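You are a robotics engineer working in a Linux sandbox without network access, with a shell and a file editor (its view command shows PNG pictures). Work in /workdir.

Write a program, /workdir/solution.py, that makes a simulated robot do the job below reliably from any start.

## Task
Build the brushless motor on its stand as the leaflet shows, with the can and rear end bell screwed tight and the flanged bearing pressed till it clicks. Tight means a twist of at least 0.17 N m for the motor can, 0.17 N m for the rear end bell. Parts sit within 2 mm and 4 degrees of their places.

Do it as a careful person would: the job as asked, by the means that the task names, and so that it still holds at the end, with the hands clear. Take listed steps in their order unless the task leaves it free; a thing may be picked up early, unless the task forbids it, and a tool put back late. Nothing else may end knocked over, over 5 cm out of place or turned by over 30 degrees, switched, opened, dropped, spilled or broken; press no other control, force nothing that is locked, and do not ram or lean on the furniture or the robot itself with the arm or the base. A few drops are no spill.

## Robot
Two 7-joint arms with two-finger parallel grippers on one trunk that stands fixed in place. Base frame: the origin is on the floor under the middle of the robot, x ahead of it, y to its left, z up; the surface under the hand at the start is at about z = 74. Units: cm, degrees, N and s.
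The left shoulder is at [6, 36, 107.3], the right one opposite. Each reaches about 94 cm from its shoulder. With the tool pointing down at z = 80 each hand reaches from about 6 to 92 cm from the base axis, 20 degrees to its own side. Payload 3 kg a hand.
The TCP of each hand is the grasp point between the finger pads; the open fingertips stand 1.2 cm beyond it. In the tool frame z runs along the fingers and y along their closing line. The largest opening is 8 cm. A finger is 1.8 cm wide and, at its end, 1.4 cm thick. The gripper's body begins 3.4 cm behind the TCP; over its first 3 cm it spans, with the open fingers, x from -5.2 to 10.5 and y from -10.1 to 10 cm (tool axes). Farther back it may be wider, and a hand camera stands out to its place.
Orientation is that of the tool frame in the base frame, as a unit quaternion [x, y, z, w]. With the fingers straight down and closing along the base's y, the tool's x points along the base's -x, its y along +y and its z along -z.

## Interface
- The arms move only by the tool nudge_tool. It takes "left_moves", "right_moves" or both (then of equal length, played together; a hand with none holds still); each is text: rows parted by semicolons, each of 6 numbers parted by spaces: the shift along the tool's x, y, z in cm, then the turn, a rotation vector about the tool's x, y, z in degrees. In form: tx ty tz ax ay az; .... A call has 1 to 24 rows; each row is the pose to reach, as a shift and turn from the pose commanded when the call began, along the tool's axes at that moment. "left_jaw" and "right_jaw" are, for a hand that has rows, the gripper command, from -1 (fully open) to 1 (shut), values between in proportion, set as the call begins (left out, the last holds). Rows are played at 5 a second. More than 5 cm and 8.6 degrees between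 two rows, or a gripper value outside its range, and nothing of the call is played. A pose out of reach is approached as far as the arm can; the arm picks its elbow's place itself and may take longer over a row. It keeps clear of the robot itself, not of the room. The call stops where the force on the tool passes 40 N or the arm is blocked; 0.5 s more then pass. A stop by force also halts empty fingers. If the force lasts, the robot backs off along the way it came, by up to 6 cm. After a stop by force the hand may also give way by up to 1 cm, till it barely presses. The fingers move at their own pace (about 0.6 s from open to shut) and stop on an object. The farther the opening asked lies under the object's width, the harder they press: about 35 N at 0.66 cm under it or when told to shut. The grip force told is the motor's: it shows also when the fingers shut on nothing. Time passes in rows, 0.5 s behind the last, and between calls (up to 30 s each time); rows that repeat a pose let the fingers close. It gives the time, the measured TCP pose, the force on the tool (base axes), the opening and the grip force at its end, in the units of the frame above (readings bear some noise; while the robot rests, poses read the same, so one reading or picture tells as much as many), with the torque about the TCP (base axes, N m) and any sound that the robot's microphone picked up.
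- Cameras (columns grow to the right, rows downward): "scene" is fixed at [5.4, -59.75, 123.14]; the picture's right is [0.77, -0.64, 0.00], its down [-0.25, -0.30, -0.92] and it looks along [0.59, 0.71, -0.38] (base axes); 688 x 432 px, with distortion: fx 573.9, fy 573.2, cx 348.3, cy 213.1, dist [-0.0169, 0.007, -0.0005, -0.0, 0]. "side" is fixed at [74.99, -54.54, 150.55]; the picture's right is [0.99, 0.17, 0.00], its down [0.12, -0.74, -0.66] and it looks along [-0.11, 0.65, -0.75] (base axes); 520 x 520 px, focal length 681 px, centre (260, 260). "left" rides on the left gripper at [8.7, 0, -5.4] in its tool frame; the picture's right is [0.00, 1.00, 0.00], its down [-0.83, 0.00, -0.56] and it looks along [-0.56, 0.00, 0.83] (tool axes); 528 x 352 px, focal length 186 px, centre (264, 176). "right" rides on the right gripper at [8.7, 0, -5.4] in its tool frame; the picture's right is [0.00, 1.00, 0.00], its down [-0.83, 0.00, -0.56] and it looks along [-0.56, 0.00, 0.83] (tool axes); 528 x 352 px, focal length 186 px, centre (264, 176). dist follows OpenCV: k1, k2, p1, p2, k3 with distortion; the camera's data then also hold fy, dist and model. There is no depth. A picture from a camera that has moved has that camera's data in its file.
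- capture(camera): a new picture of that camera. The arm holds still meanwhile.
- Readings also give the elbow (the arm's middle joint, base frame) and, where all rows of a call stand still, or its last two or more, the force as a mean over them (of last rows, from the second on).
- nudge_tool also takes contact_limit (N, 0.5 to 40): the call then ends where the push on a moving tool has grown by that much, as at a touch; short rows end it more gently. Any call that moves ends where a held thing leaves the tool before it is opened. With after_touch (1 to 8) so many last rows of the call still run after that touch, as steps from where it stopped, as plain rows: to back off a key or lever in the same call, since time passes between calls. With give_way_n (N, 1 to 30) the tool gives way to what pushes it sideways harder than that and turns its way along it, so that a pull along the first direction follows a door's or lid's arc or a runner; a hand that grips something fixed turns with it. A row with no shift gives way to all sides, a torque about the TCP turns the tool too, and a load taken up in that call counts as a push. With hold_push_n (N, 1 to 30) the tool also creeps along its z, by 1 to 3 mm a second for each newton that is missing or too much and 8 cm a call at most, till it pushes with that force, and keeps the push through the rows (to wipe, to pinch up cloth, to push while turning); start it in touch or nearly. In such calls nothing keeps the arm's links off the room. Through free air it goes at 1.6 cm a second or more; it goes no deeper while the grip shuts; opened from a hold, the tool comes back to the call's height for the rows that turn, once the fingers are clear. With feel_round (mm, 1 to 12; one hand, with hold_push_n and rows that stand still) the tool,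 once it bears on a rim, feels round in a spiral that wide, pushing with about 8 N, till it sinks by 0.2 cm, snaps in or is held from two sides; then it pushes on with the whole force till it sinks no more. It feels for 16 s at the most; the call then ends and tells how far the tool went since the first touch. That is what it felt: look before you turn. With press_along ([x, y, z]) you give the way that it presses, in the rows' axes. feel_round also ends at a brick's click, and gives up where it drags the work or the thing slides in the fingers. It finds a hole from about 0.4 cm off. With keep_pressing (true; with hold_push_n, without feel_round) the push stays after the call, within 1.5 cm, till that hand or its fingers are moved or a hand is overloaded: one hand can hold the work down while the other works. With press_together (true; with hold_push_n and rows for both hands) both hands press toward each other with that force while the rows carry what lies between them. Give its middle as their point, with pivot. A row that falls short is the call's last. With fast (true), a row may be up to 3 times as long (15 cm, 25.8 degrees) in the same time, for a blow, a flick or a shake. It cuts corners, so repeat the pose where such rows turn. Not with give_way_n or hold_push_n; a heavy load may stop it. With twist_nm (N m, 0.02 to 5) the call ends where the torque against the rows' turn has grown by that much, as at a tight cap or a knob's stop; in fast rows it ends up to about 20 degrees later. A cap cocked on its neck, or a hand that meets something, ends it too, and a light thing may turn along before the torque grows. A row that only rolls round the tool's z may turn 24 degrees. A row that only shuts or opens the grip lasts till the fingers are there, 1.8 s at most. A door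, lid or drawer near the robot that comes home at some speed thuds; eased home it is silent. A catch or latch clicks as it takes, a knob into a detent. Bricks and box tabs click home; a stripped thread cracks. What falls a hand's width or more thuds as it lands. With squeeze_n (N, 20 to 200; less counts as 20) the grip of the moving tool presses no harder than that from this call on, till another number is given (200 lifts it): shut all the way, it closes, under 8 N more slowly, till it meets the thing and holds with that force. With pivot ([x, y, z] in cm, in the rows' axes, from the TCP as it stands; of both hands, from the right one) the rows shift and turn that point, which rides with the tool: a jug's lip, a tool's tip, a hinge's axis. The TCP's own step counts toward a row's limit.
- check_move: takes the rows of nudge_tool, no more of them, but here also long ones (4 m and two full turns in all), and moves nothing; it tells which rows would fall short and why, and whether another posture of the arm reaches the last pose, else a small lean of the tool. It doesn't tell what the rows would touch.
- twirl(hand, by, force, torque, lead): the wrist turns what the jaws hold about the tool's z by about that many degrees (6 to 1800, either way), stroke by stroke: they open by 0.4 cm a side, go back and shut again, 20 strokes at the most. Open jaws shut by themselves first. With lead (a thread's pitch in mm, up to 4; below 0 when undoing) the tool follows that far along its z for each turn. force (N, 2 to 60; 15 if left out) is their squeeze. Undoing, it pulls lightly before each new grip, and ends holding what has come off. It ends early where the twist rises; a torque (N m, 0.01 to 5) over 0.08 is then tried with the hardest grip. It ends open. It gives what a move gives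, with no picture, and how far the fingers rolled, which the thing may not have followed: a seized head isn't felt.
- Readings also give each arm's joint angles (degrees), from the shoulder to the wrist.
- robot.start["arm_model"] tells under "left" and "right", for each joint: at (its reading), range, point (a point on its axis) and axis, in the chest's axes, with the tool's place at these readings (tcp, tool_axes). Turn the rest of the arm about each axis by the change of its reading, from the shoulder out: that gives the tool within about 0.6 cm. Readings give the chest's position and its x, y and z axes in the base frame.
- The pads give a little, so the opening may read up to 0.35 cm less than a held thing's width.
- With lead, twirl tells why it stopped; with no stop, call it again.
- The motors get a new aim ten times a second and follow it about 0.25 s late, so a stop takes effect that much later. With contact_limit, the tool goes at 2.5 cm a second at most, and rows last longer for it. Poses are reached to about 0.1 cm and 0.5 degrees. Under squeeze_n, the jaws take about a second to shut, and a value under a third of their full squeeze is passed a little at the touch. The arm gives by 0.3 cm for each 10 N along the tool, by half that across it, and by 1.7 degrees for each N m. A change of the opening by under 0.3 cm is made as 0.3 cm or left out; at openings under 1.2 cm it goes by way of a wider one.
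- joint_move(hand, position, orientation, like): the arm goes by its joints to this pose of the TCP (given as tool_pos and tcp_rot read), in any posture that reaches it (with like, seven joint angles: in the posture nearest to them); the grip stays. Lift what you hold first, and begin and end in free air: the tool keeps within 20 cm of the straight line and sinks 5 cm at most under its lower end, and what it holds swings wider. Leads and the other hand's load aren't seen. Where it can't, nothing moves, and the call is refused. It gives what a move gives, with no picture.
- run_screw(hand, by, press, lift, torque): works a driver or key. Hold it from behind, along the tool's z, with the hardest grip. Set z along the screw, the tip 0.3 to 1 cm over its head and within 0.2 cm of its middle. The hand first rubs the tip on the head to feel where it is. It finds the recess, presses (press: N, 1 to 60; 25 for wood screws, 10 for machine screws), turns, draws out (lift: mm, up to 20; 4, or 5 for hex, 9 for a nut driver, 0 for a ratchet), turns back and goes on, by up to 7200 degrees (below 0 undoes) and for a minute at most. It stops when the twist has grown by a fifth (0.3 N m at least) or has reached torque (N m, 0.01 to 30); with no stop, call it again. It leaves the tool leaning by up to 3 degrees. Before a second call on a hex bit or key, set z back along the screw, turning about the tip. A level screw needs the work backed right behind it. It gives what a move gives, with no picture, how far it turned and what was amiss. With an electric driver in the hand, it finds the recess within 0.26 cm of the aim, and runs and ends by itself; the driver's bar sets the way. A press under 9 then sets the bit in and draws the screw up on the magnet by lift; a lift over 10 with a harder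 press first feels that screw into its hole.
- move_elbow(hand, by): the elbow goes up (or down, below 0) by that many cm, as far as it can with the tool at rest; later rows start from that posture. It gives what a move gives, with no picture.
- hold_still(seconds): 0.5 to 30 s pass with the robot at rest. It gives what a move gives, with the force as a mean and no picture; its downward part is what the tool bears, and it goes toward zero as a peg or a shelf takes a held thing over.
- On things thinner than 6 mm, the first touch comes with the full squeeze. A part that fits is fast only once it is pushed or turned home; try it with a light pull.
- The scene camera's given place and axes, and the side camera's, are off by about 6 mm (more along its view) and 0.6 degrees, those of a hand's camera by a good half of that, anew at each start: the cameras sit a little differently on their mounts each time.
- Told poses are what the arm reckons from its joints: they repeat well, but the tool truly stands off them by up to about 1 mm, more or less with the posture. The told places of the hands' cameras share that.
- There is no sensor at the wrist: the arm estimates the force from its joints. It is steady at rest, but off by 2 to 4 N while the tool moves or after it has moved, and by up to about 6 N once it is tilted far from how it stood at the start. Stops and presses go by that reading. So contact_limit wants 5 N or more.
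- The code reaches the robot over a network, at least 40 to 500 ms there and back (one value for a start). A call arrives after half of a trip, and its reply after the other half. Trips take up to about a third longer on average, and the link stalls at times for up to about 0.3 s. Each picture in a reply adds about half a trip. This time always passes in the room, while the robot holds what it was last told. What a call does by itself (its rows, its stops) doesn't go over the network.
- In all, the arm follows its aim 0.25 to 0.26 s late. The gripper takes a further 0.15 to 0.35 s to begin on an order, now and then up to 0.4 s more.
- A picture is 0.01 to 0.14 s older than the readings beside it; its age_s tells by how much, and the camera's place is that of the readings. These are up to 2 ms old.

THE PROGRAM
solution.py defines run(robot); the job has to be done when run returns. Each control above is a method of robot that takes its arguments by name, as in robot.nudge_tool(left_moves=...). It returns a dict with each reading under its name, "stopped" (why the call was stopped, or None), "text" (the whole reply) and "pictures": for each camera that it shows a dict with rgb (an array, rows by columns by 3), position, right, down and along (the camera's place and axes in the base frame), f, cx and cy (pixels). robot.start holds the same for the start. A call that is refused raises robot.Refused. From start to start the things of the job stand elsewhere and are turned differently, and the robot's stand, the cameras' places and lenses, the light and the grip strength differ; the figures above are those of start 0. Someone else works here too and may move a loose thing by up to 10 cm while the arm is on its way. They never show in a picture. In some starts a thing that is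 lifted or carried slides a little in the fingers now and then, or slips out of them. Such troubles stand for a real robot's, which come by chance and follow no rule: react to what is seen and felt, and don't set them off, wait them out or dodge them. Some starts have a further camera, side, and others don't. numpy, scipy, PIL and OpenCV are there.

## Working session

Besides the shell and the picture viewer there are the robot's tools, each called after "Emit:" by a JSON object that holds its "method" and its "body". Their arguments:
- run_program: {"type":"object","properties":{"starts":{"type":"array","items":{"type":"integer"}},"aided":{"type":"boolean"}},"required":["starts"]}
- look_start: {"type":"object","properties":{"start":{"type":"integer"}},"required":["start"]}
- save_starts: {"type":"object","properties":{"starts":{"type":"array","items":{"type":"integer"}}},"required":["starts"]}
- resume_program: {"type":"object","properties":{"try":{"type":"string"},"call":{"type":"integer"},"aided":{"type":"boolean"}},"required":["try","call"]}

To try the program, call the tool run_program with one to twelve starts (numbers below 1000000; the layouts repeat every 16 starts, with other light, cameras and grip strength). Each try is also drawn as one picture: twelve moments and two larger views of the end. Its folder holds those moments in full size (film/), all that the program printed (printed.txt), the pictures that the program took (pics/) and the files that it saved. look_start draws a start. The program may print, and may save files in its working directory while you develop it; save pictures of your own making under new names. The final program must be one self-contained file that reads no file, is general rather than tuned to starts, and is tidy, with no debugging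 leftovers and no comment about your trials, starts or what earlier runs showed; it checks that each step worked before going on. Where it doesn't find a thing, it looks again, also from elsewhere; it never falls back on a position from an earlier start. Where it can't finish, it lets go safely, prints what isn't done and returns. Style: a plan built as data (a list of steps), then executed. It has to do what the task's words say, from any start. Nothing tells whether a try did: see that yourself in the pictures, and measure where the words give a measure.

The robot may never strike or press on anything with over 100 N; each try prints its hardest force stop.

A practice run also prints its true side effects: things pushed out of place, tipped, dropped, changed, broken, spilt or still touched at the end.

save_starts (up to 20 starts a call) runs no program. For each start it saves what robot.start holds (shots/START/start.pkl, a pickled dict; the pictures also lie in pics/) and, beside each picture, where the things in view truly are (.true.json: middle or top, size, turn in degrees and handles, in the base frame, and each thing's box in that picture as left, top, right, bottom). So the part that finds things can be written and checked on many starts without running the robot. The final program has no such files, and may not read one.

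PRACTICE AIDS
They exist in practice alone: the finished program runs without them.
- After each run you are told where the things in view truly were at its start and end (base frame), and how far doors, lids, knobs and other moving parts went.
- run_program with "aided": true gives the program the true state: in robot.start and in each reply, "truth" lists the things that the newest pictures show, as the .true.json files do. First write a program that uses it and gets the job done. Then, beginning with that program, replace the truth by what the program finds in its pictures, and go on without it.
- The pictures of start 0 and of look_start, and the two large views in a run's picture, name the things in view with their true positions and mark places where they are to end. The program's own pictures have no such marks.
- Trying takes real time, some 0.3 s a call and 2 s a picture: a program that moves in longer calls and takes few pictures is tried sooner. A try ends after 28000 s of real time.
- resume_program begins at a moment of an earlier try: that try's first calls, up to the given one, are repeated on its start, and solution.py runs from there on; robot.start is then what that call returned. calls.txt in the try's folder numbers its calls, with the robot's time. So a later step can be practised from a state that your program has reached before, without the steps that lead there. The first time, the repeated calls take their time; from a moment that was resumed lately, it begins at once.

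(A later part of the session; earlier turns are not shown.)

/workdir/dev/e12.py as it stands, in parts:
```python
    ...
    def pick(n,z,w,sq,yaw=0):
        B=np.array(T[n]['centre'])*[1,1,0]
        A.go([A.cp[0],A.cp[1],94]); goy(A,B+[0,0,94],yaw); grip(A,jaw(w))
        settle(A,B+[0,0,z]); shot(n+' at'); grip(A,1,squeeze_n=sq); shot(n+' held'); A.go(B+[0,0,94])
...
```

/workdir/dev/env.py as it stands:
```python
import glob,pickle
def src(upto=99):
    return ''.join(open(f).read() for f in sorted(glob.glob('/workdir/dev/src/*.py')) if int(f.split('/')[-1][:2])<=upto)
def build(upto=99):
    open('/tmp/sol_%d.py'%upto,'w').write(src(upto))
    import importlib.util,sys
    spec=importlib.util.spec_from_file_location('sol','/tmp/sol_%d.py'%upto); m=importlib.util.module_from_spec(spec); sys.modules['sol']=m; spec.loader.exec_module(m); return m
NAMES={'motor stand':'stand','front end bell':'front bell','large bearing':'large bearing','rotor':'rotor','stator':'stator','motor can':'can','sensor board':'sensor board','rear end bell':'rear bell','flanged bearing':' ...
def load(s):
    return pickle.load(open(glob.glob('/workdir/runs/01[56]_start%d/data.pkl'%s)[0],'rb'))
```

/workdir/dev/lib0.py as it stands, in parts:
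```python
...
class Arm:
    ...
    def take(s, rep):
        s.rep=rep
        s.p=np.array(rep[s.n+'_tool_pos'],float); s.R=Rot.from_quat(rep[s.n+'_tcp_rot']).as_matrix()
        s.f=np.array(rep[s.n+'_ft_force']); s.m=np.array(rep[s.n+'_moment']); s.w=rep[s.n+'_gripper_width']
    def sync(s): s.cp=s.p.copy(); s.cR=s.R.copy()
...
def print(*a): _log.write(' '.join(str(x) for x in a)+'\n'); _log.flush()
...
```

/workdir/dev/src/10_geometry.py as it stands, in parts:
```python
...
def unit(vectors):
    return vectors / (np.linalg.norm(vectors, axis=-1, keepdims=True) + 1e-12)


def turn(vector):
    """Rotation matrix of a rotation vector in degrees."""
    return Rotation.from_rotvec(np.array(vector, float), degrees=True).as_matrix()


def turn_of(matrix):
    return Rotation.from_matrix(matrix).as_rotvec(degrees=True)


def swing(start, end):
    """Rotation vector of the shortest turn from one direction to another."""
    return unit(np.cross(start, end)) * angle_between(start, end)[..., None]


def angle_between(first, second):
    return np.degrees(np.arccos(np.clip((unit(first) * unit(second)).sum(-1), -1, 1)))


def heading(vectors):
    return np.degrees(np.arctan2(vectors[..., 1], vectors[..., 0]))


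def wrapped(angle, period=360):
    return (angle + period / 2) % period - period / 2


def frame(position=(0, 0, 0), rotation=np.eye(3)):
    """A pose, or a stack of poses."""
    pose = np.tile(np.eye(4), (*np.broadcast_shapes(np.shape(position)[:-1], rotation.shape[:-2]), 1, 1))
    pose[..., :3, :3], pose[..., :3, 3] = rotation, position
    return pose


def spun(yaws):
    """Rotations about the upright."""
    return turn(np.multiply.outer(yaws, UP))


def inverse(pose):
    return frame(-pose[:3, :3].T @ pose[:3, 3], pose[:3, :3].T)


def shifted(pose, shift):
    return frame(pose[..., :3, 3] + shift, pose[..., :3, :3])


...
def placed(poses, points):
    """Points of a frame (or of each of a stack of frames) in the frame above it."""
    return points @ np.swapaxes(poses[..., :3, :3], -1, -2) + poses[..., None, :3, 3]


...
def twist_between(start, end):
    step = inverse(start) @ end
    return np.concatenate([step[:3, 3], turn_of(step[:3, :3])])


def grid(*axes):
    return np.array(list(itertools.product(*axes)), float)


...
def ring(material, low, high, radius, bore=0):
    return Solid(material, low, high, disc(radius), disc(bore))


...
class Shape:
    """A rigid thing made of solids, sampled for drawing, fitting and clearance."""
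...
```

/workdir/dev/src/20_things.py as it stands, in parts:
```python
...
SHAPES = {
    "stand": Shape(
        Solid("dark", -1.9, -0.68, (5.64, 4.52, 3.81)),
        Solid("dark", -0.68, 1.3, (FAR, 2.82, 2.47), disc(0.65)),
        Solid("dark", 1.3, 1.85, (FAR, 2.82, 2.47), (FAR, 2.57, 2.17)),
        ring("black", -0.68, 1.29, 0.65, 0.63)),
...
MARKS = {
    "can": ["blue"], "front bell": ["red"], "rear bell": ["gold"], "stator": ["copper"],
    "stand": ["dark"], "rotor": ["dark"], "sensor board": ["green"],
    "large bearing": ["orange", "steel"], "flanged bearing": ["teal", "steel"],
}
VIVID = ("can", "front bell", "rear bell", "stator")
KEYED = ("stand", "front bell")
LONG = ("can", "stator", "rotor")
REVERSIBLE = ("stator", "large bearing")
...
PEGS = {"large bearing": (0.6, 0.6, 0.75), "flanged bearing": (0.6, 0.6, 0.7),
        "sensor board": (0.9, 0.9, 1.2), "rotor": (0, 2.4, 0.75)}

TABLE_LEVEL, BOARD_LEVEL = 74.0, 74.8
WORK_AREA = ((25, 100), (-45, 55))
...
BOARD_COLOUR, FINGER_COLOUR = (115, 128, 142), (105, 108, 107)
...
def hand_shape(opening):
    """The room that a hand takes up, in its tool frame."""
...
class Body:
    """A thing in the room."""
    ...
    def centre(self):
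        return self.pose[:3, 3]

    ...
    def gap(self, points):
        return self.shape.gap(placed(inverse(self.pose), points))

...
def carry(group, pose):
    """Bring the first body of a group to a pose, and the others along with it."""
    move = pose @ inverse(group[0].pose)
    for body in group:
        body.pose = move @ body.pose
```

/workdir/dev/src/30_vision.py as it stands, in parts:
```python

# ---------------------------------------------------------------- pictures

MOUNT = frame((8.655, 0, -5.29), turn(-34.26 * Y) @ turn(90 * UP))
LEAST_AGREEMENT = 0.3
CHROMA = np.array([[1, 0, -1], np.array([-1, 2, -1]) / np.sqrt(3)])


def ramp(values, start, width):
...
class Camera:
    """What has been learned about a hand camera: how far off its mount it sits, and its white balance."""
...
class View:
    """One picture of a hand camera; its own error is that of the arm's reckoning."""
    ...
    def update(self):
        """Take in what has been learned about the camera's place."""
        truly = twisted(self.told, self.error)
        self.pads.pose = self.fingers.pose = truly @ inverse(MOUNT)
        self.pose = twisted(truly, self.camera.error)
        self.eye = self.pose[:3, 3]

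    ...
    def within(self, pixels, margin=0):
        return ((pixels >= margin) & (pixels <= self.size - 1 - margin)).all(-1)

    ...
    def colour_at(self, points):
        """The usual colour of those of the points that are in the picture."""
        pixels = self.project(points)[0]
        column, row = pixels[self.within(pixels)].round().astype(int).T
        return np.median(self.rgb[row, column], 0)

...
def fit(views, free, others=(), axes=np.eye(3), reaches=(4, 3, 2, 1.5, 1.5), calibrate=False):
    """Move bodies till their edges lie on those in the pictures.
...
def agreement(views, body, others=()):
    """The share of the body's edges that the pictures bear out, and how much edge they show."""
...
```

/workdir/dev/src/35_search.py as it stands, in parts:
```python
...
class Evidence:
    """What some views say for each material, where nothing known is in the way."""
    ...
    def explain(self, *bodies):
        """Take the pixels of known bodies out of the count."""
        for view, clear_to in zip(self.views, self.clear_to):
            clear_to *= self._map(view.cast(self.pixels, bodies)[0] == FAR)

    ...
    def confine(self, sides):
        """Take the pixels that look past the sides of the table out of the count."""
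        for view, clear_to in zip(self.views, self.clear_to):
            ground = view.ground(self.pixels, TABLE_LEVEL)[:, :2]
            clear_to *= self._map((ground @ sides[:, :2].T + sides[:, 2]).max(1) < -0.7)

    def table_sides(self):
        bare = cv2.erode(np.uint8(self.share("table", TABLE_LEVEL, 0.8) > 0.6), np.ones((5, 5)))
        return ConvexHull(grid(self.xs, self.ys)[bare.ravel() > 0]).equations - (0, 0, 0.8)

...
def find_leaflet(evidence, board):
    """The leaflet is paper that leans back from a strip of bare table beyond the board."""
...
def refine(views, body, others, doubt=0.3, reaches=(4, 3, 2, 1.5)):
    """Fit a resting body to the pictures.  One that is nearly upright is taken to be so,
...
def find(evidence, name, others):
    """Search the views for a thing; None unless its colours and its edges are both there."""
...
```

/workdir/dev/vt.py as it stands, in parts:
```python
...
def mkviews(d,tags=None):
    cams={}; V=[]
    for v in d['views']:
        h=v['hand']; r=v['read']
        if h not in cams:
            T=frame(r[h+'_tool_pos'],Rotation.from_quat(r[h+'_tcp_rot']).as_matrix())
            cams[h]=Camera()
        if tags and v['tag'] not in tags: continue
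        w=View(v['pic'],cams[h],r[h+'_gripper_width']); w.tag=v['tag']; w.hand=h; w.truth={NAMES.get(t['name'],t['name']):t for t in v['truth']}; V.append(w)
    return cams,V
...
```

```bash
cd /workdir/dev; cat > src/38_scene.py <<'E'


class Scene:
    """Where everything is, as far as the pictures have shown."""

    def __init__(self):
        self.table = Body("table", SHAPES["table"], frame((60, 0, TABLE_LEVEL)))
        self.board = self.leaflet = self.table_sides = None
        self.pegs, self.things, self.built = [], {}, ["stand"]
        self.lost = set(MARKS)

    @property
    def motor(self):
        """The stand and what has been built on it."""
        return [self.things[name] for name in self.built]

    def bodies(self, *but):
        fixed = [body for body in (self.table, self.board, self.leaflet) if body]
        return fixed + self.pegs + [body for name, body in self.things.items()
                                    if name not in self.lost and name not in but]

    def map_out(self, views):
        """Calibrate the cameras on the board, and find the table's sides and the leaflet."""
        for camera in dict.fromkeys(view.camera for view in views):
            colours = [view.colour_at(placed(self.board.pose, grid(range(-12, 13), range(-19, 20), [0])))
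                       for view in views if view.camera is camera]
            camera.gain = np.float32(BOARD_COLOUR / np.mean(colours, 0))
        fit(views, [([self.board], BOARD_DOUBT)], [self.table], reaches=(10, 8, 6, 4, 3, 2), calibrate=True)
        evidence = Evidence(views)
        self.table_sides, self.leaflet = evidence.table_sides(), find_leaflet(evidence, self.board)

    def calibrate(self, views):
        free = [([body], [0.3, 0.3, 0.1] + [0.01 if abs(body.axis[2]) > 0.9999 else 4] * 2 + [4])
                for name, body in self.things.items() if name not in self.lost]
        fit(views, [([self.board], BOARD_DOUBT)] + free, self.bodies(), reaches=(3, 2, 1.5), calibrate=True)

    def check(self, views, *but):
        """Count as lost what the views should show plainly and do not."""
        for name, body in self.things.items():
            near = [view for view in views if np.linalg.norm(view.eye - body.centre) < 20 + 4 * body.shape.extent]
            if near and name not in (*but, *self.lost, *self.built[1:]):
                trial = Body(name, body.shape, body.pose)
                fit(near, [([trial], [0.15] * 3 + [1] * 3)], self.bodies(name), reaches=(3, 2))
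                share, length = agreement(near, trial, self.bodies(name))
                if share < 0.8 * LEAST_AGREEMENT and length > 40:
                    self.lost |= set(self.built) if name == "stand" else {name}

    def seek(self, views):
        """Search the views for whatever is lost."""
        evidence = Evidence(views)
        evidence.confine(self.table_sides)
        evidence.explain(*[body for body in self.bodies() if body.shape.extent < 10])
        for name in [name for name in MARKS if name in self.lost and name not in self.built[1:]]:
            if self.leaflet:
                (evidence.screen if name in VIVID else evidence.explain)(self.leaflet)
            body = find(evidence, name, self.bodies())
            if body:
                evidence.explain(*self.enter(body))

    def enter(self, body):
        """Note where a thing was found; gives it, with what it bears or stands on."""
        group = self.motor if body.name == "stand" and "stand" in self.things else [self.things.setdefault(body.name, body)]
        if body.name == "stand" and body.pose[:3, 0] @ group[0].pose[:3, 0] < 0:
            body.pose = body.pose @ frame(rotation=spun(180))
        carry(group, body.pose)
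        self.lost -= {member.name for member in group}
        holds, height, radius = PEGS.get(body.name, (None,) * 3)
        if height and body.axis[2] > 0.99 and abs(body.foot - BOARD_LEVEL - holds) < 0.2:
            peg = Shape(ring("other", 0, height, radius))
            self.pegs.append(Body("peg", peg, frame((*body.centre[:2], BOARD_LEVEL))))
            return group + self.pegs[-1:]
        return group

    def sight(self, views, name):
        """Refine a loose thing's pose from close by; whether it is still where it was."""
        body = self.things[name]
        trial, others = Body(name, body.shape, body.pose), self.bodies(name)
        refine(views, trial, others, doubt=0.2, reaches=(6, 4, 2, 1.5))
        share, length = agreement(views, trial, others)
        there = share > SURE_AGREEMENT.get(name, 0.5) and length > 15
        if there:
            body.pose = trial.pose
        return there

    def sight_motor(self, views, *others):
        """Refine the pose of the stand with all that is on it; whether it is still where it was."""
        motor, others = self.motor, self.bodies(*(other.name for other in others)) + list(others)
        before = motor[0].pose
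        fit(views, [(motor, [0.3, 0.3, 0.06, 0.05, 0.05, 3])], others, reaches=(6, 4, 2, 1.5))
        shares, lengths = np.transpose([agreement(views, body, others) for body in motor])
        there = shares @ lengths > 0.4 * lengths.sum()
        if not there:
            carry(motor, before)
        return there
E
cat > src/40_arm.py <<'E'


# ---------------------------------------------------------------- the arms

DOWN = np.diag([-1.0, 1.0, -1.0])
WIDEST = 8.0


class Trouble(Exception):
    """Something did not go as planned; the step is worth another attempt."""


def tool_pose(position, yaw=0, lean=(0, 0, 0)):
    return frame(position, turn(lean) @ spun(yaw) @ DOWN)


def attitude(poses):
    """The lean (a rotation vector) and the yaw of tool poses."""
    lean = swing(-UP, poses[..., :3, 2])
    return lean, heading(-(turn(-lean) @ poses[..., :3, :3])[..., 0])


def drawn_back(tools, distance):
    return tools @ frame((0, 0, -distance))


class Joints:
    """An arm's joints, to tell beforehand how easily it reaches a pose."""
    moving = [0, 1, 3, 4, 5, 6]
    limits = np.array([(-150, 150), (-90, 92), (-90, 90), (46, 166), (-125, 125), (12, 168), (-197, 107)])
    easy = np.array([(-120, 120), (-70, 70), (-90, 90), (75, 150), (-80, 80), (35, 140), (-170, 80)])

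    def __init__(self, start, name):
        model = start["arm_model"][name]
        chest = frame(start["chest position"], np.transpose(start["chest axes"]))
        self.at = np.array(model["at"])
        self.axes, self.points = unit(np.array(model["axis"])) @ chest[:3, :3].T, placed(chest, np.array(model["point"]))
        self.home = chest @ frame(model["tcp"], np.transpose(model["tool_axes"]))
        self.shoulder = self.points[1]
        self.roll_sense, self.middle_roll = np.sign(self.axes[6, 2]), np.mean(model["range"][6])
        self.middle_yaw = (attitude(self.home)[1] - self.bearing(self.home)
                           + self.roll_sense * (self.middle_roll - self.at[6]))

    def bearing(self, tools):
        return heading(tools[..., :3, 3] - self.shoulder)

    def spare_yaw(self, tools):
        """How far the tools are yawed from the middle of the wrist's range."""
        return wrapped(attitude(tools)[1] - self.bearing(tools) - self.middle_yaw)

    def yaw(self, tools):
        """Their yaws, counted so that the wrist can turn evenly from one to another."""
        return self.bearing(tools) + self.middle_yaw + self.spare_yaw(tools)

    def forward(self, angles):
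        pose, axes, points = frame(np.zeros((len(angles), 3))), [], []
        for axis, point, change in zip(self.axes, self.points, (angles - self.at).T):
            axes.append(pose[:, :3, :3] @ axis)
            points.append(placed(pose, point[None])[:, 0])
            rotation = turn(np.outer(change, axis))
            pose = pose @ frame(point - rotation @ point, rotation)
        pose, axes = pose @ self.home, np.stack(axes, 1)
        sweep = np.radians(np.cross(axes, pose[:, None, :3, 3] - np.stack(points, 1)))
        return pose, np.swapaxes(np.concatenate([sweep, axes], 2), 1, 2)

    def strain(self, tools):
        """0 for a tool pose that is easy to reach, more near a joint's end, infinite beyond."""
        angles = np.tile([0.0, 25, 0, 100, 0, 55, 0], (len(tools), 1))
        angles[:, 0] = np.sign(self.axes[0, 2]) * self.bearing(tools)
        angles[:, 6] = self.middle_roll + self.roll_sense * self.spare_yaw(tools)
        for _ in range(16):
            pose, slopes = self.forward(angles)
            miss = np.c_[tools[:, :3, 3] - pose[:, :3, 3], turn_of(tools[:, :3, :3] @ np.swapaxes(pose[:, :3, :3], 1, 2))]
            slopes = slopes[:, :, self.moving]
            across = np.swapaxes(slopes, 1, 2)
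            step = np.linalg.solve(across @ slopes + 0.002 * np.eye(6), across @ miss[..., None])[..., 0]
            angles[:, self.moving] += step / np.maximum(np.abs(step).max(1, keepdims=True) / 20, 1)
        over = ((angles - np.clip(angles, *self.easy.T))[..., None] / (self.limits - self.easy + 1e-9)).max(2)
        return np.where((np.abs(miss).max(1) < 0.3) & (over.max(1) < 1), (over ** 2).sum(1), np.inf)


class Arm:
    """One arm with its gripper and its camera."""

    def __init__(self, robot, name):
        self.robot, self.name = robot, name
        self.side = 1 if name == "left" else -1
        self.joints, self.camera = Joints(robot.start, name), Camera()
        self.rest = tool_pose((40, 40 * self.side, 104))
        self.offsets = []
        self.load = self.hold = None
        self.heard = ""
        self._read(robot.start)

    def _read(self, reply):
        def value(key):
            return np.array(reply[f"{self.name}_{key}"], float)
        self.reading = frame(value("tool_pos"), Rotation.from_quat(value("tcp_rot")).as_matrix())
        self.force, self.moment, self.width = value("ft_force"), value("moment"), float(value("gripper_width"))
        self.heard += "".join(line for line in reply["text"].splitlines() if line.startswith("heard"))
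        if self.load:
            self.load.pose = self.pose @ self.hold

    @property
    def pose(self):
        """The tool's pose, reckoned like the places of its camera."""
        return shifted(self.reading, np.median(self.offsets[-7:], 0) if self.offsets else 0)

    def look(self):
        view = View(self.robot.capture(camera=self.name)["pictures"][self.name], self.camera, self.width)
        self.offsets.append(view.tool[:3, 3] - self.reading[:3, 3])
        return view

    def play(self, poses, jaw=None, **options):
        """Run through poses; gives why the arm stopped, or None."""
        if jaw is not None:
            options[f"{self.name}_jaw"] = jaw
        for rows in np.array_split(poses, -(-len(poses) // 24)):
            text = "; ".join(" ".join(f"{value:.3f}" for value in twist_between(self.pose, row)) for row in rows)
            reply = self.robot.nudge_tool(**{f"{self.name}_moves": text}, **options)
            self._read(reply)
            if self.load and ("left the tool" in reply["text"] or self.width < 0.5 * PARTS[self.load.name].width):
                raise Trouble(f"the {self.load.name} slipped out of the fingers")
            if reply["stopped"]:
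                return reply["stopped"]
        return None

    def line(self, start, end, pace=3.0):
        """Poses from one pose to another, short enough to be rows."""
        ends = np.array([start, end])
        ends = np.c_[ends[:, :3, 3], attitude(ends)[0], self.joints.yaw(ends)]
        change = ends[1] - ends[0]
        count = 1 + int(max(np.linalg.norm(change[:3]) / pace, (np.linalg.norm(change[3:6]) + abs(change[6])) / 7.5))
        steps = np.linspace(*ends, count + 1)[1:]
        return tool_pose(steps[:, :3], steps[:, 6], steps[:, 3:6])

    def follow(self, poses, opening=None):
        """Go through free air."""
        stopped = self.play(np.r_[poses, poses[-1:]], None if opening is None else 1 - 2 * opening / WIDEST)
        miss = twist_between(self.pose, poses[-1])
        if stopped or np.abs(miss[:3]).max() > 1 or np.abs(miss[3:]).max() > 5:
            raise Trouble(f"the {self.name} arm did not get where it was going")

    def move(self, goal, pace=3.0):
        self.follow(self.line(self.pose, goal, pace))

    def settle(self, goal):
        """Come exactly to a pose close by."""
        for _ in range(3):
            miss = twist_between(self.pose, goal)
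            if np.linalg.norm(miss[:3]) < 0.035 and np.linalg.norm(miss[3:]) < 0.5:
                break
            self.move(goal, 1)

    def feel(self, goal, limit=6, pace=0.25):
        """Go slowly toward a pose; whether something was touched on the way."""
        return bool(self.play(self.line(self.pose, goal, pace), contact_limit=limit))

    def shut(self, squeeze):
        self.play(self.pose[None], 1, squeeze_n=squeeze)

    def open(self, opening):
        self.load = None
        self.play(self.pose[None], 1 - 2 * opening / WIDEST)
E
cat > src/50_plan.py <<'E'


# ---------------------------------------------------------------- choosing moves

HOVER = 6.0
STROKE = 192


@dataclass
class Move:
    """A way to take a thing somewhere.  The grasp is the tool's pose in the thing's frame."""
    arm: Arm
    grasp: np.ndarray
    goal: np.ndarray


def clearance(tools, opening, obstacles, load=None):
    """How far the hand, and the points of its load, stay from the obstacles at each tool pose.
    The table and the board count as farther, since the fingertips have to go near them."""
    hand, least = hand_shape(round(opening, 1)), np.full(len(tools), 2.0)
    if not len(tools):
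        return least
    to_tool = np.linalg.inv(tools)

    def gaps(shape, points):
        return shape.gap(points.reshape(-1, 3)).reshape(len(points), -1).min(1)

    for body in obstacles:
        to_body = inverse(body.pose) @ tools
        if body.shape.extent > 10:
            least = np.minimum(least, gaps(body.shape, placed(to_body, hand.hull)) + 0.2 * (body.name != "leaflet"))
        else:
            near = np.flatnonzero(gaps(hand, placed(to_tool, body.centre[None])) < body.shape.extent + least)
            if len(near):
                least[near] = np.minimum(least[near], gaps(hand, placed(to_tool[near] @ body.pose, body.shape.hull)))
        if load is not None:
            least = np.minimum(least, gaps(body.shape, placed(to_body, load)))
    return least


def rate(arm, tools, opening, obstacles):
    """The cost of coming to each tool pose along the fingers; infinite where it cannot be done."""
    lean = angle_between(tools[:, :3, 2], -UP)
    cost = np.where(lean < 63, 0.5 * (lean / 45) ** 2, np.inf)
    for back in (0, HOVER):
        open_to = np.flatnonzero(cost < np.inf)
        if len(open_to):
            cost[open_to] += 0.5 * arm.joints.strain(drawn_back(tools[open_to], back))
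    for back in (0, 0.4 * HOVER, HOVER):
        open_to = np.flatnonzero(cost < np.inf)
        room = clearance(drawn_back(tools[open_to], back), opening, obstacles)
        cost[open_to] += np.where(room > 0.25, 0.4 * np.maximum(1.5 - room, 0) ** 2, np.inf)
    return cost


def route(arm, goal, opening, obstacles, haven):
    """The lowest clear way to a pose: up, across and down, if need be by way of a haven."""
    load = placed(arm.hold, arm.load.shape.hull) if arm.load else None
    start, top = arm.pose, max(arm.pose[2, 3], goal[2, 3])
    wanted = min(1.2, clearance(np.array([start, goal]), opening, obstacles, load).min() - 0.15)

    def at_height(pose, height):
        return shifted(pose, max(height - pose[2, 3], 0) * UP)

    ways = [[at_height(start, height), at_height(goal, height)] for height in np.arange(top, max(top, 97) + 1, 3)]
    for height in (92, 97):
        middle = frame((*haven[:2], height))
        turning = [middle @ frame(rotation=pose[:3, :3]) for pose in (start, tool_pose(haven), goal)]
        ways += [[at_height(start, height), *stops, at_height(goal, height)] for stops in (turning[1:2], turning)]
    for way in ways:
        legs = [(first, second) for first, second in itertools.pairwise([start, *way, goal])
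                if not np.allclose(first, second)]
        fine = np.concatenate([arm.line(*leg, 1.0) for leg in legs] + [goal[None]])
        if clearance(fine, opening, obstacles, load).min() > wanted and np.isfinite(arm.joints.strain(fine[2::2])).all():
            return np.concatenate([arm.line(*leg) for leg in legs] + [goal[None]])
    raise Trouble(f"the {arm.name} arm has no clear way")


def grasps(name):
    """Ways to hold a thing with the fingers closing across its axis: (pitch, cost, grasp)."""
    part = PARTS[name]
    for pitch in np.arange(-135, 136, 15) if name in LONG else np.arange(-30, 31, 15):
        end_on = abs(pitch) <= 30
        height = part.grip + 0.9 * np.sin(np.radians(abs(pitch))) if end_on else part.waist
        for back in (0, 0.12, 0.24) if end_on else (0, 0.4, 0.8):
            yield pitch, back * (4 if end_on else 1), drawn_back(frame(height * UP, turn(pitch * Y) @ DOWN), back)


def spins(body):
    """Turns about a thing's axis from which it can be held; among them those that keep the fingers level."""
    angles = np.arange(0, 360, 180) if body.name == "stand" else heading(body.pose[2, :3]) + np.arange(0, 360, 10)
    ends = [0, 180] if body.name in REVERSIBLE else [0]
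    return np.concatenate([frame(rotation=spun(angles) @ turn(end * X)) for end in ends])


def best_move(arms, scene, name, goals, goal_costs, pitches, keyed=False):
    """The cheapest way to pick a thing up and bring it to one of the goals, and its cost.
    Unless it is keyed, it may arrive turned any way about its axis."""
    body, opening = scene.things[name], PARTS[name].opening
    turns, picks = spins(body), []
    ways = [way for way in grasps(name) if abs(way[0]) in pitches]
    tools = np.concatenate([body.pose @ turns @ grasp for _, _, grasp in ways])
    askew = np.degrees(np.arcsin(np.abs(tools[:, 2, 1]).clip(0, 1)))
    for arm in arms:
        costs = rate(arm, tools, opening, scene.bodies()) + (askew / 30) ** 2 + 0.3 * (not arm_at_work(arm))
        picks += [(cost + ways[number // len(turns)][1], arm, number) for number, cost in enumerate(costs) if cost < np.inf]
    best, best_cost, rated = None, np.inf, {}
    for cost, arm, number in sorted(picks, key=lambda pick: pick[0]):
        if cost + goal_costs.min() >= best_cost:
            break
        way, spin = divmod(number, len(turns))
        grasp = turns[spin] @ ways[way][2]
        key = (arm, number if keyed else way)
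        places = goals @ (grasp if keyed else ways[way][2])
        if key not in rated:
            rated[key] = goal_costs + rate(arm, places, opening, scene.bodies(name))
        totals = cost + rated[key] + 0.002 * np.abs(arm.joints.yaw(places) - arm.joints.yaw(tools[number]))
        if totals.min() < best_cost:
            best, best_cost = Move(arm, grasp, places[totals.argmin()] @ inverse(grasp)), totals.min()
    return best, best_cost


def arm_at_work(arm):
    return np.linalg.norm(arm.pose[:3, 3] - arm.rest[:3, 3]) > 3


def stroke_start(arm, position):
    """The tool pose from which the wrist has a whole stroke ahead."""
    return tool_pose(position, arm.joints.bearing(frame(position)) + arm.joints.middle_yaw + STROKE / 2)


def screwing_cost(arm, scene, stand):
    """The cost for an arm of working over a stand at this place."""
    starts = [stroke_start(arm, stand + height * UP) for height in (PARTS["can"].seat + PARTS["can"].grip, 11)]
    tools = np.concatenate([start @ frame(rotation=spun(np.linspace(0, STROKE, 9))) for start in starts])
    return rate(arm, tools, PARTS["can"].opening, [body for body in scene.bodies() if body.shape.extent > 10]).max()


def seat_move(arms, scene, name):
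    """How to bring a part straight from where it is to its place in the motor."""
    stand, keyed = scene.things["stand"], name in KEYED
    yaws = heading(stand.pose[:3, 0]) + np.arange(0, 360, 180 if keyed else 10)
    goals = frame(stand.centre + PARTS[name].seat * UP, spun(yaws))
    pitches = (0, 45, 60) if name == "rotor" else (0,)
    return best_move(arms, scene, name, goals, np.zeros(len(goals)), pitches, keyed)[0]


def free_spots(scene, name, count=12):
    """Places on the board with room for a thing and a hand, and how crowded or far off each is."""
    spots = placed(scene.board.pose, grid(np.linspace(-10, 10, 6), np.linspace(-17, 17, 9), [0]))
    radius = SHAPES[name].radius
    room = np.min([body.gap(spots + 0.5 * UP) for body in scene.bodies(name) if body not in (scene.table, scene.board)], 0)
    costs = (0.08 * np.maximum(radius + 6 - room, 0) ** 2 + 0.01 * np.linalg.norm(spots - scene.things[name].centre, axis=1)
             + 0.01 * np.maximum(16 - np.linalg.norm(spots - scene.things["stand"].centre, axis=1), 0) ** 2)
    best = [number for number in np.argsort(costs) if room[number] > SHAPES[name].extent + 0.5][:count]
    return spots[best], costs[best]


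def spot_move(arms, workers, scene, name):
    """How to stand a part upright where an arm that works on the motor can take it from above;
    failing that, how to lay it where it can be stood up next."""
    shape, part, others = SHAPES[name], PARTS[name], scene.bodies(name)
    spots, costs = free_spots(scene, name)
    if not len(spots):
        return None
    yaws = spun(np.arange(0, 360, 20))

    def outlook(rotations, height, takers, next_grasps):
        goals = frame(spots[:, None] + height * UP, rotations).reshape(-1, 4, 4)
        ahead = np.min([rate(arm, goals @ grasp, part.opening, others) for arm in takers for grasp in next_grasps], 0)
        return goals, ahead.reshape(len(spots), -1)

    goals, ahead = outlook(yaws, -shape.bottom, workers, [frame(part.grip * UP, DOWN)])
    move, cost = best_move(arms, scene, name, goals, np.repeat(costs + ahead.min(1), len(yaws)), range(61))
    if cost > 4 and name in LONG:
        slants = [frame(part.waist * UP, spun(spin) @ turn(pitch * Y) @ DOWN) for spin, pitch in ((0, 45), (180, -45))]
        goals, ahead = outlook(yaws @ turn(-90 * Y), shape.radius, arms, slants)
        goals = np.r_[goals, goals @ frame(rotation=spun(180))]
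        other, other_cost = best_move(arms, scene, name, goals, np.tile((costs[:, None] + ahead).ravel(), 2), range(45, 136))
        if other_cost + 1 < cost:
            return other
    return move


def stand_move(arms, scene):
    """How to shift the stand by as little as lets an arm work over it."""
    stand = scene.things["stand"]
    shifts = np.concatenate([distance * spun(np.arange(0, 360, 30))[:, :, 0] for distance in (3, 4.4, 8)])
    goals = shifted(stand.pose, shifts)
    others = [body for body in scene.bodies("stand") if body not in (scene.table, scene.board)]
    costs = np.array([min(screwing_cost(arm, scene, goal[:3, 3]) for arm in arms)
                      if min(body.gap(placed(goal, stand.shape.hull)).min() for body in others) > 0.7
                      and scene.board.gap(goal[None, :3, 3] * (1, 1, 0) + (BOARD_LEVEL - 1.5) * UP)[0] < -1.4
                      else np.inf for goal in goals])
    costs += 3 * (np.linalg.norm(shifts, axis=1) > 5)
    return best_move(arms, scene, "stand", goals, costs, range(31), keyed=True)[0]
E
python - <<'E'
p='/workdir/dev/src/20_things.py'
s=open(p).read()
s=s.replace('''TABLE_LEVEL, BOARD_LEVEL''','''
@dataclass(frozen=True)
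class Part:
    """How a part is held and where it goes.  Heights are along its axis, from its middle."""
    width: float        # between the fingers
    squeeze: float
    grip: float         # height of the TCP when it is held end on
    waist: float = 0    # height of the TCP when it is held aslant
    onto: str = ""      # what centres it
    entry: float = 0    # height over its seat at which it first meets something
    seat: float = 0     # height of its middle over the stand's when it has been set on
    run: float = 0      # how much farther it goes when it is screwed or pressed home

    @property
    def opening(self):
        return min(self.width + 1.8, 7.8)


PARTS = {
    "stand": Part(4.95, 60, 1.2),
    "front bell": Part(4.18, 25, 1.42, onto="stand", entry=0.6, seat=2.1),
    "large bearing": Part(2.2, 20, 1.2, onto="front bell", entry=0.4, seat=2.85),
    "rotor": Part(2.26, 30, 2.2, 1.2, onto="large bearing", entry=3.3, seat=4.9),
    "stator": Part(4.0, 30, 1.8, 0.5, onto="rotor", entry=4.5, seat=5.3),
    "can": Part(5.0, 35, 2.05, 1.2, onto="stator", entry=5.2, seat=5.65, run=0.3),
    "sensor board": Part(4.0, 20, 0.9, onto="can", entry=1.4, seat=8.72),
    "rear bell": Part(5.0, 30, 0.7, onto="can", entry=0.8, seat=9.1, run=0.3),
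    "flanged bearing": Part(1.9, 20, 1.2, onto="rear bell", entry=0.4, seat=9.85, run=0.1),
}

TABLE_LEVEL, BOARD_LEVEL''')
open(p,'w').write(s)
p='/workdir/dev/src/30_vision.py'
s=open(p).read()
s=s.replace("LEAST_AGREEMENT = 0.3\n","LEAST_AGREEMENT = 0.3\nSURE_AGREEMENT = {\"flanged bearing\": 0.35, \"sensor board\": 0.4}\nBOARD_DOUBT = (1, 1, 0.05, 0.05, 0.05, 3)\n")
s=s.replace('''        column, row = pixels[self.within(pixels)].round().astype(int).T''','''        column, row = np.clip(pixels.round(), 0, self.size - 1)[self.within(pixels)].astype(int).T''')
open(p,'w').write(s)
E
cat > t12.py <<'E'
from env import *
S=build(59); globals().update(vars(S))
import sys,time
np.set_printoptions(precision=1,suppress=True,linewidth=200)
class R: pass
def mk(s):
    d=load(s); r=R(); r.start=d['start']; arms=[Arm(r,'left'),Arm(r,'right')]
    for a in arms: a.reading=a.rest
    P,C=pickle.load(open('/tmp/found%d.pkl'%s,'rb')); sc=Scene()
    sc.board=Body('board',SHAPES['board'],P['board']); sc.leaflet=Body('leaflet',SHAPES['leaflet'],P['leaflet'])
    for n in MARKS: sc.enter(Body(n,SHAPES[n],P[n]))
    return arms,sc
def desc(m,sc,n):
    a=sc.things[n].pose@m.grasp; b=m.goal@m.grasp
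    return '%s pitch %.0f pick lean %.0f yaw %.0f -> %s lean %.0f yaw %.0f axis z %.1f'%(m.arm.name,angle_between(m.grasp[:3,2],-UP),angle_between(a[:3,2],-UP),m.arm.joints.yaw(a),m.goal[:3,3],angle_between(b[:3,2],-UP),m.arm.joints.yaw(b),m.goal[2,2])
if __name__=='__main__':
  for s in map(int,sys.argv[1:]):
    arms,sc=mk(s); t=time.time()
    cs=[screwing_cost(a,sc,sc.things['stand'].centre) for a in arms]; print('==',s,'stand',sc.things['stand'].centre,np.array(cs))
    if min(cs)>1:
        m=stand_move(arms,sc); print('  stand',m and desc(m,sc,'stand'))
        if m: sc.things['stand'].pose=m.goal
    W=[a for a in arms if screwing_cost(a,sc,sc.things['stand'].centre)<np.inf]
    for n in list(PARTS)[1:]:
        for k in range(3):
            m=seat_move(arms,sc,n)
            if m: break
            m2=spot_move(arms,W,sc,n); print('  ',n,sc.things[n].centre,sc.things[n].axis,'STAGE',m2 and desc(m2,sc,n))
            if not m2: break
            sc.things[n].pose=m2.goal
        if not m: print('  ',n,'NO PLAN'); del sc.things[n]; continue
        if angle_between((sc.things[n].pose@m.grasp)[:3,2],-UP)>2: print('  ',n,desc(m,sc,n))
        sc.things[n].pose=m.goal; sc.built.append(n)
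    print('   t %.1f'%(time.time()-t),flush=True)
E
export OMP_NUM_THREADS=1 OPENBLAS_NUM_THREADS=1; (python t12.py 0 1 2 3 4 5 6 7 > /tmp/o1 2>&1 & sleep 1; python t12.py 8 9 10 11 12 13 14 15 > /tmp/o2 2>&1; wait); cat /tmp/o1 /tmp/o2
```

```text
(no output)
```

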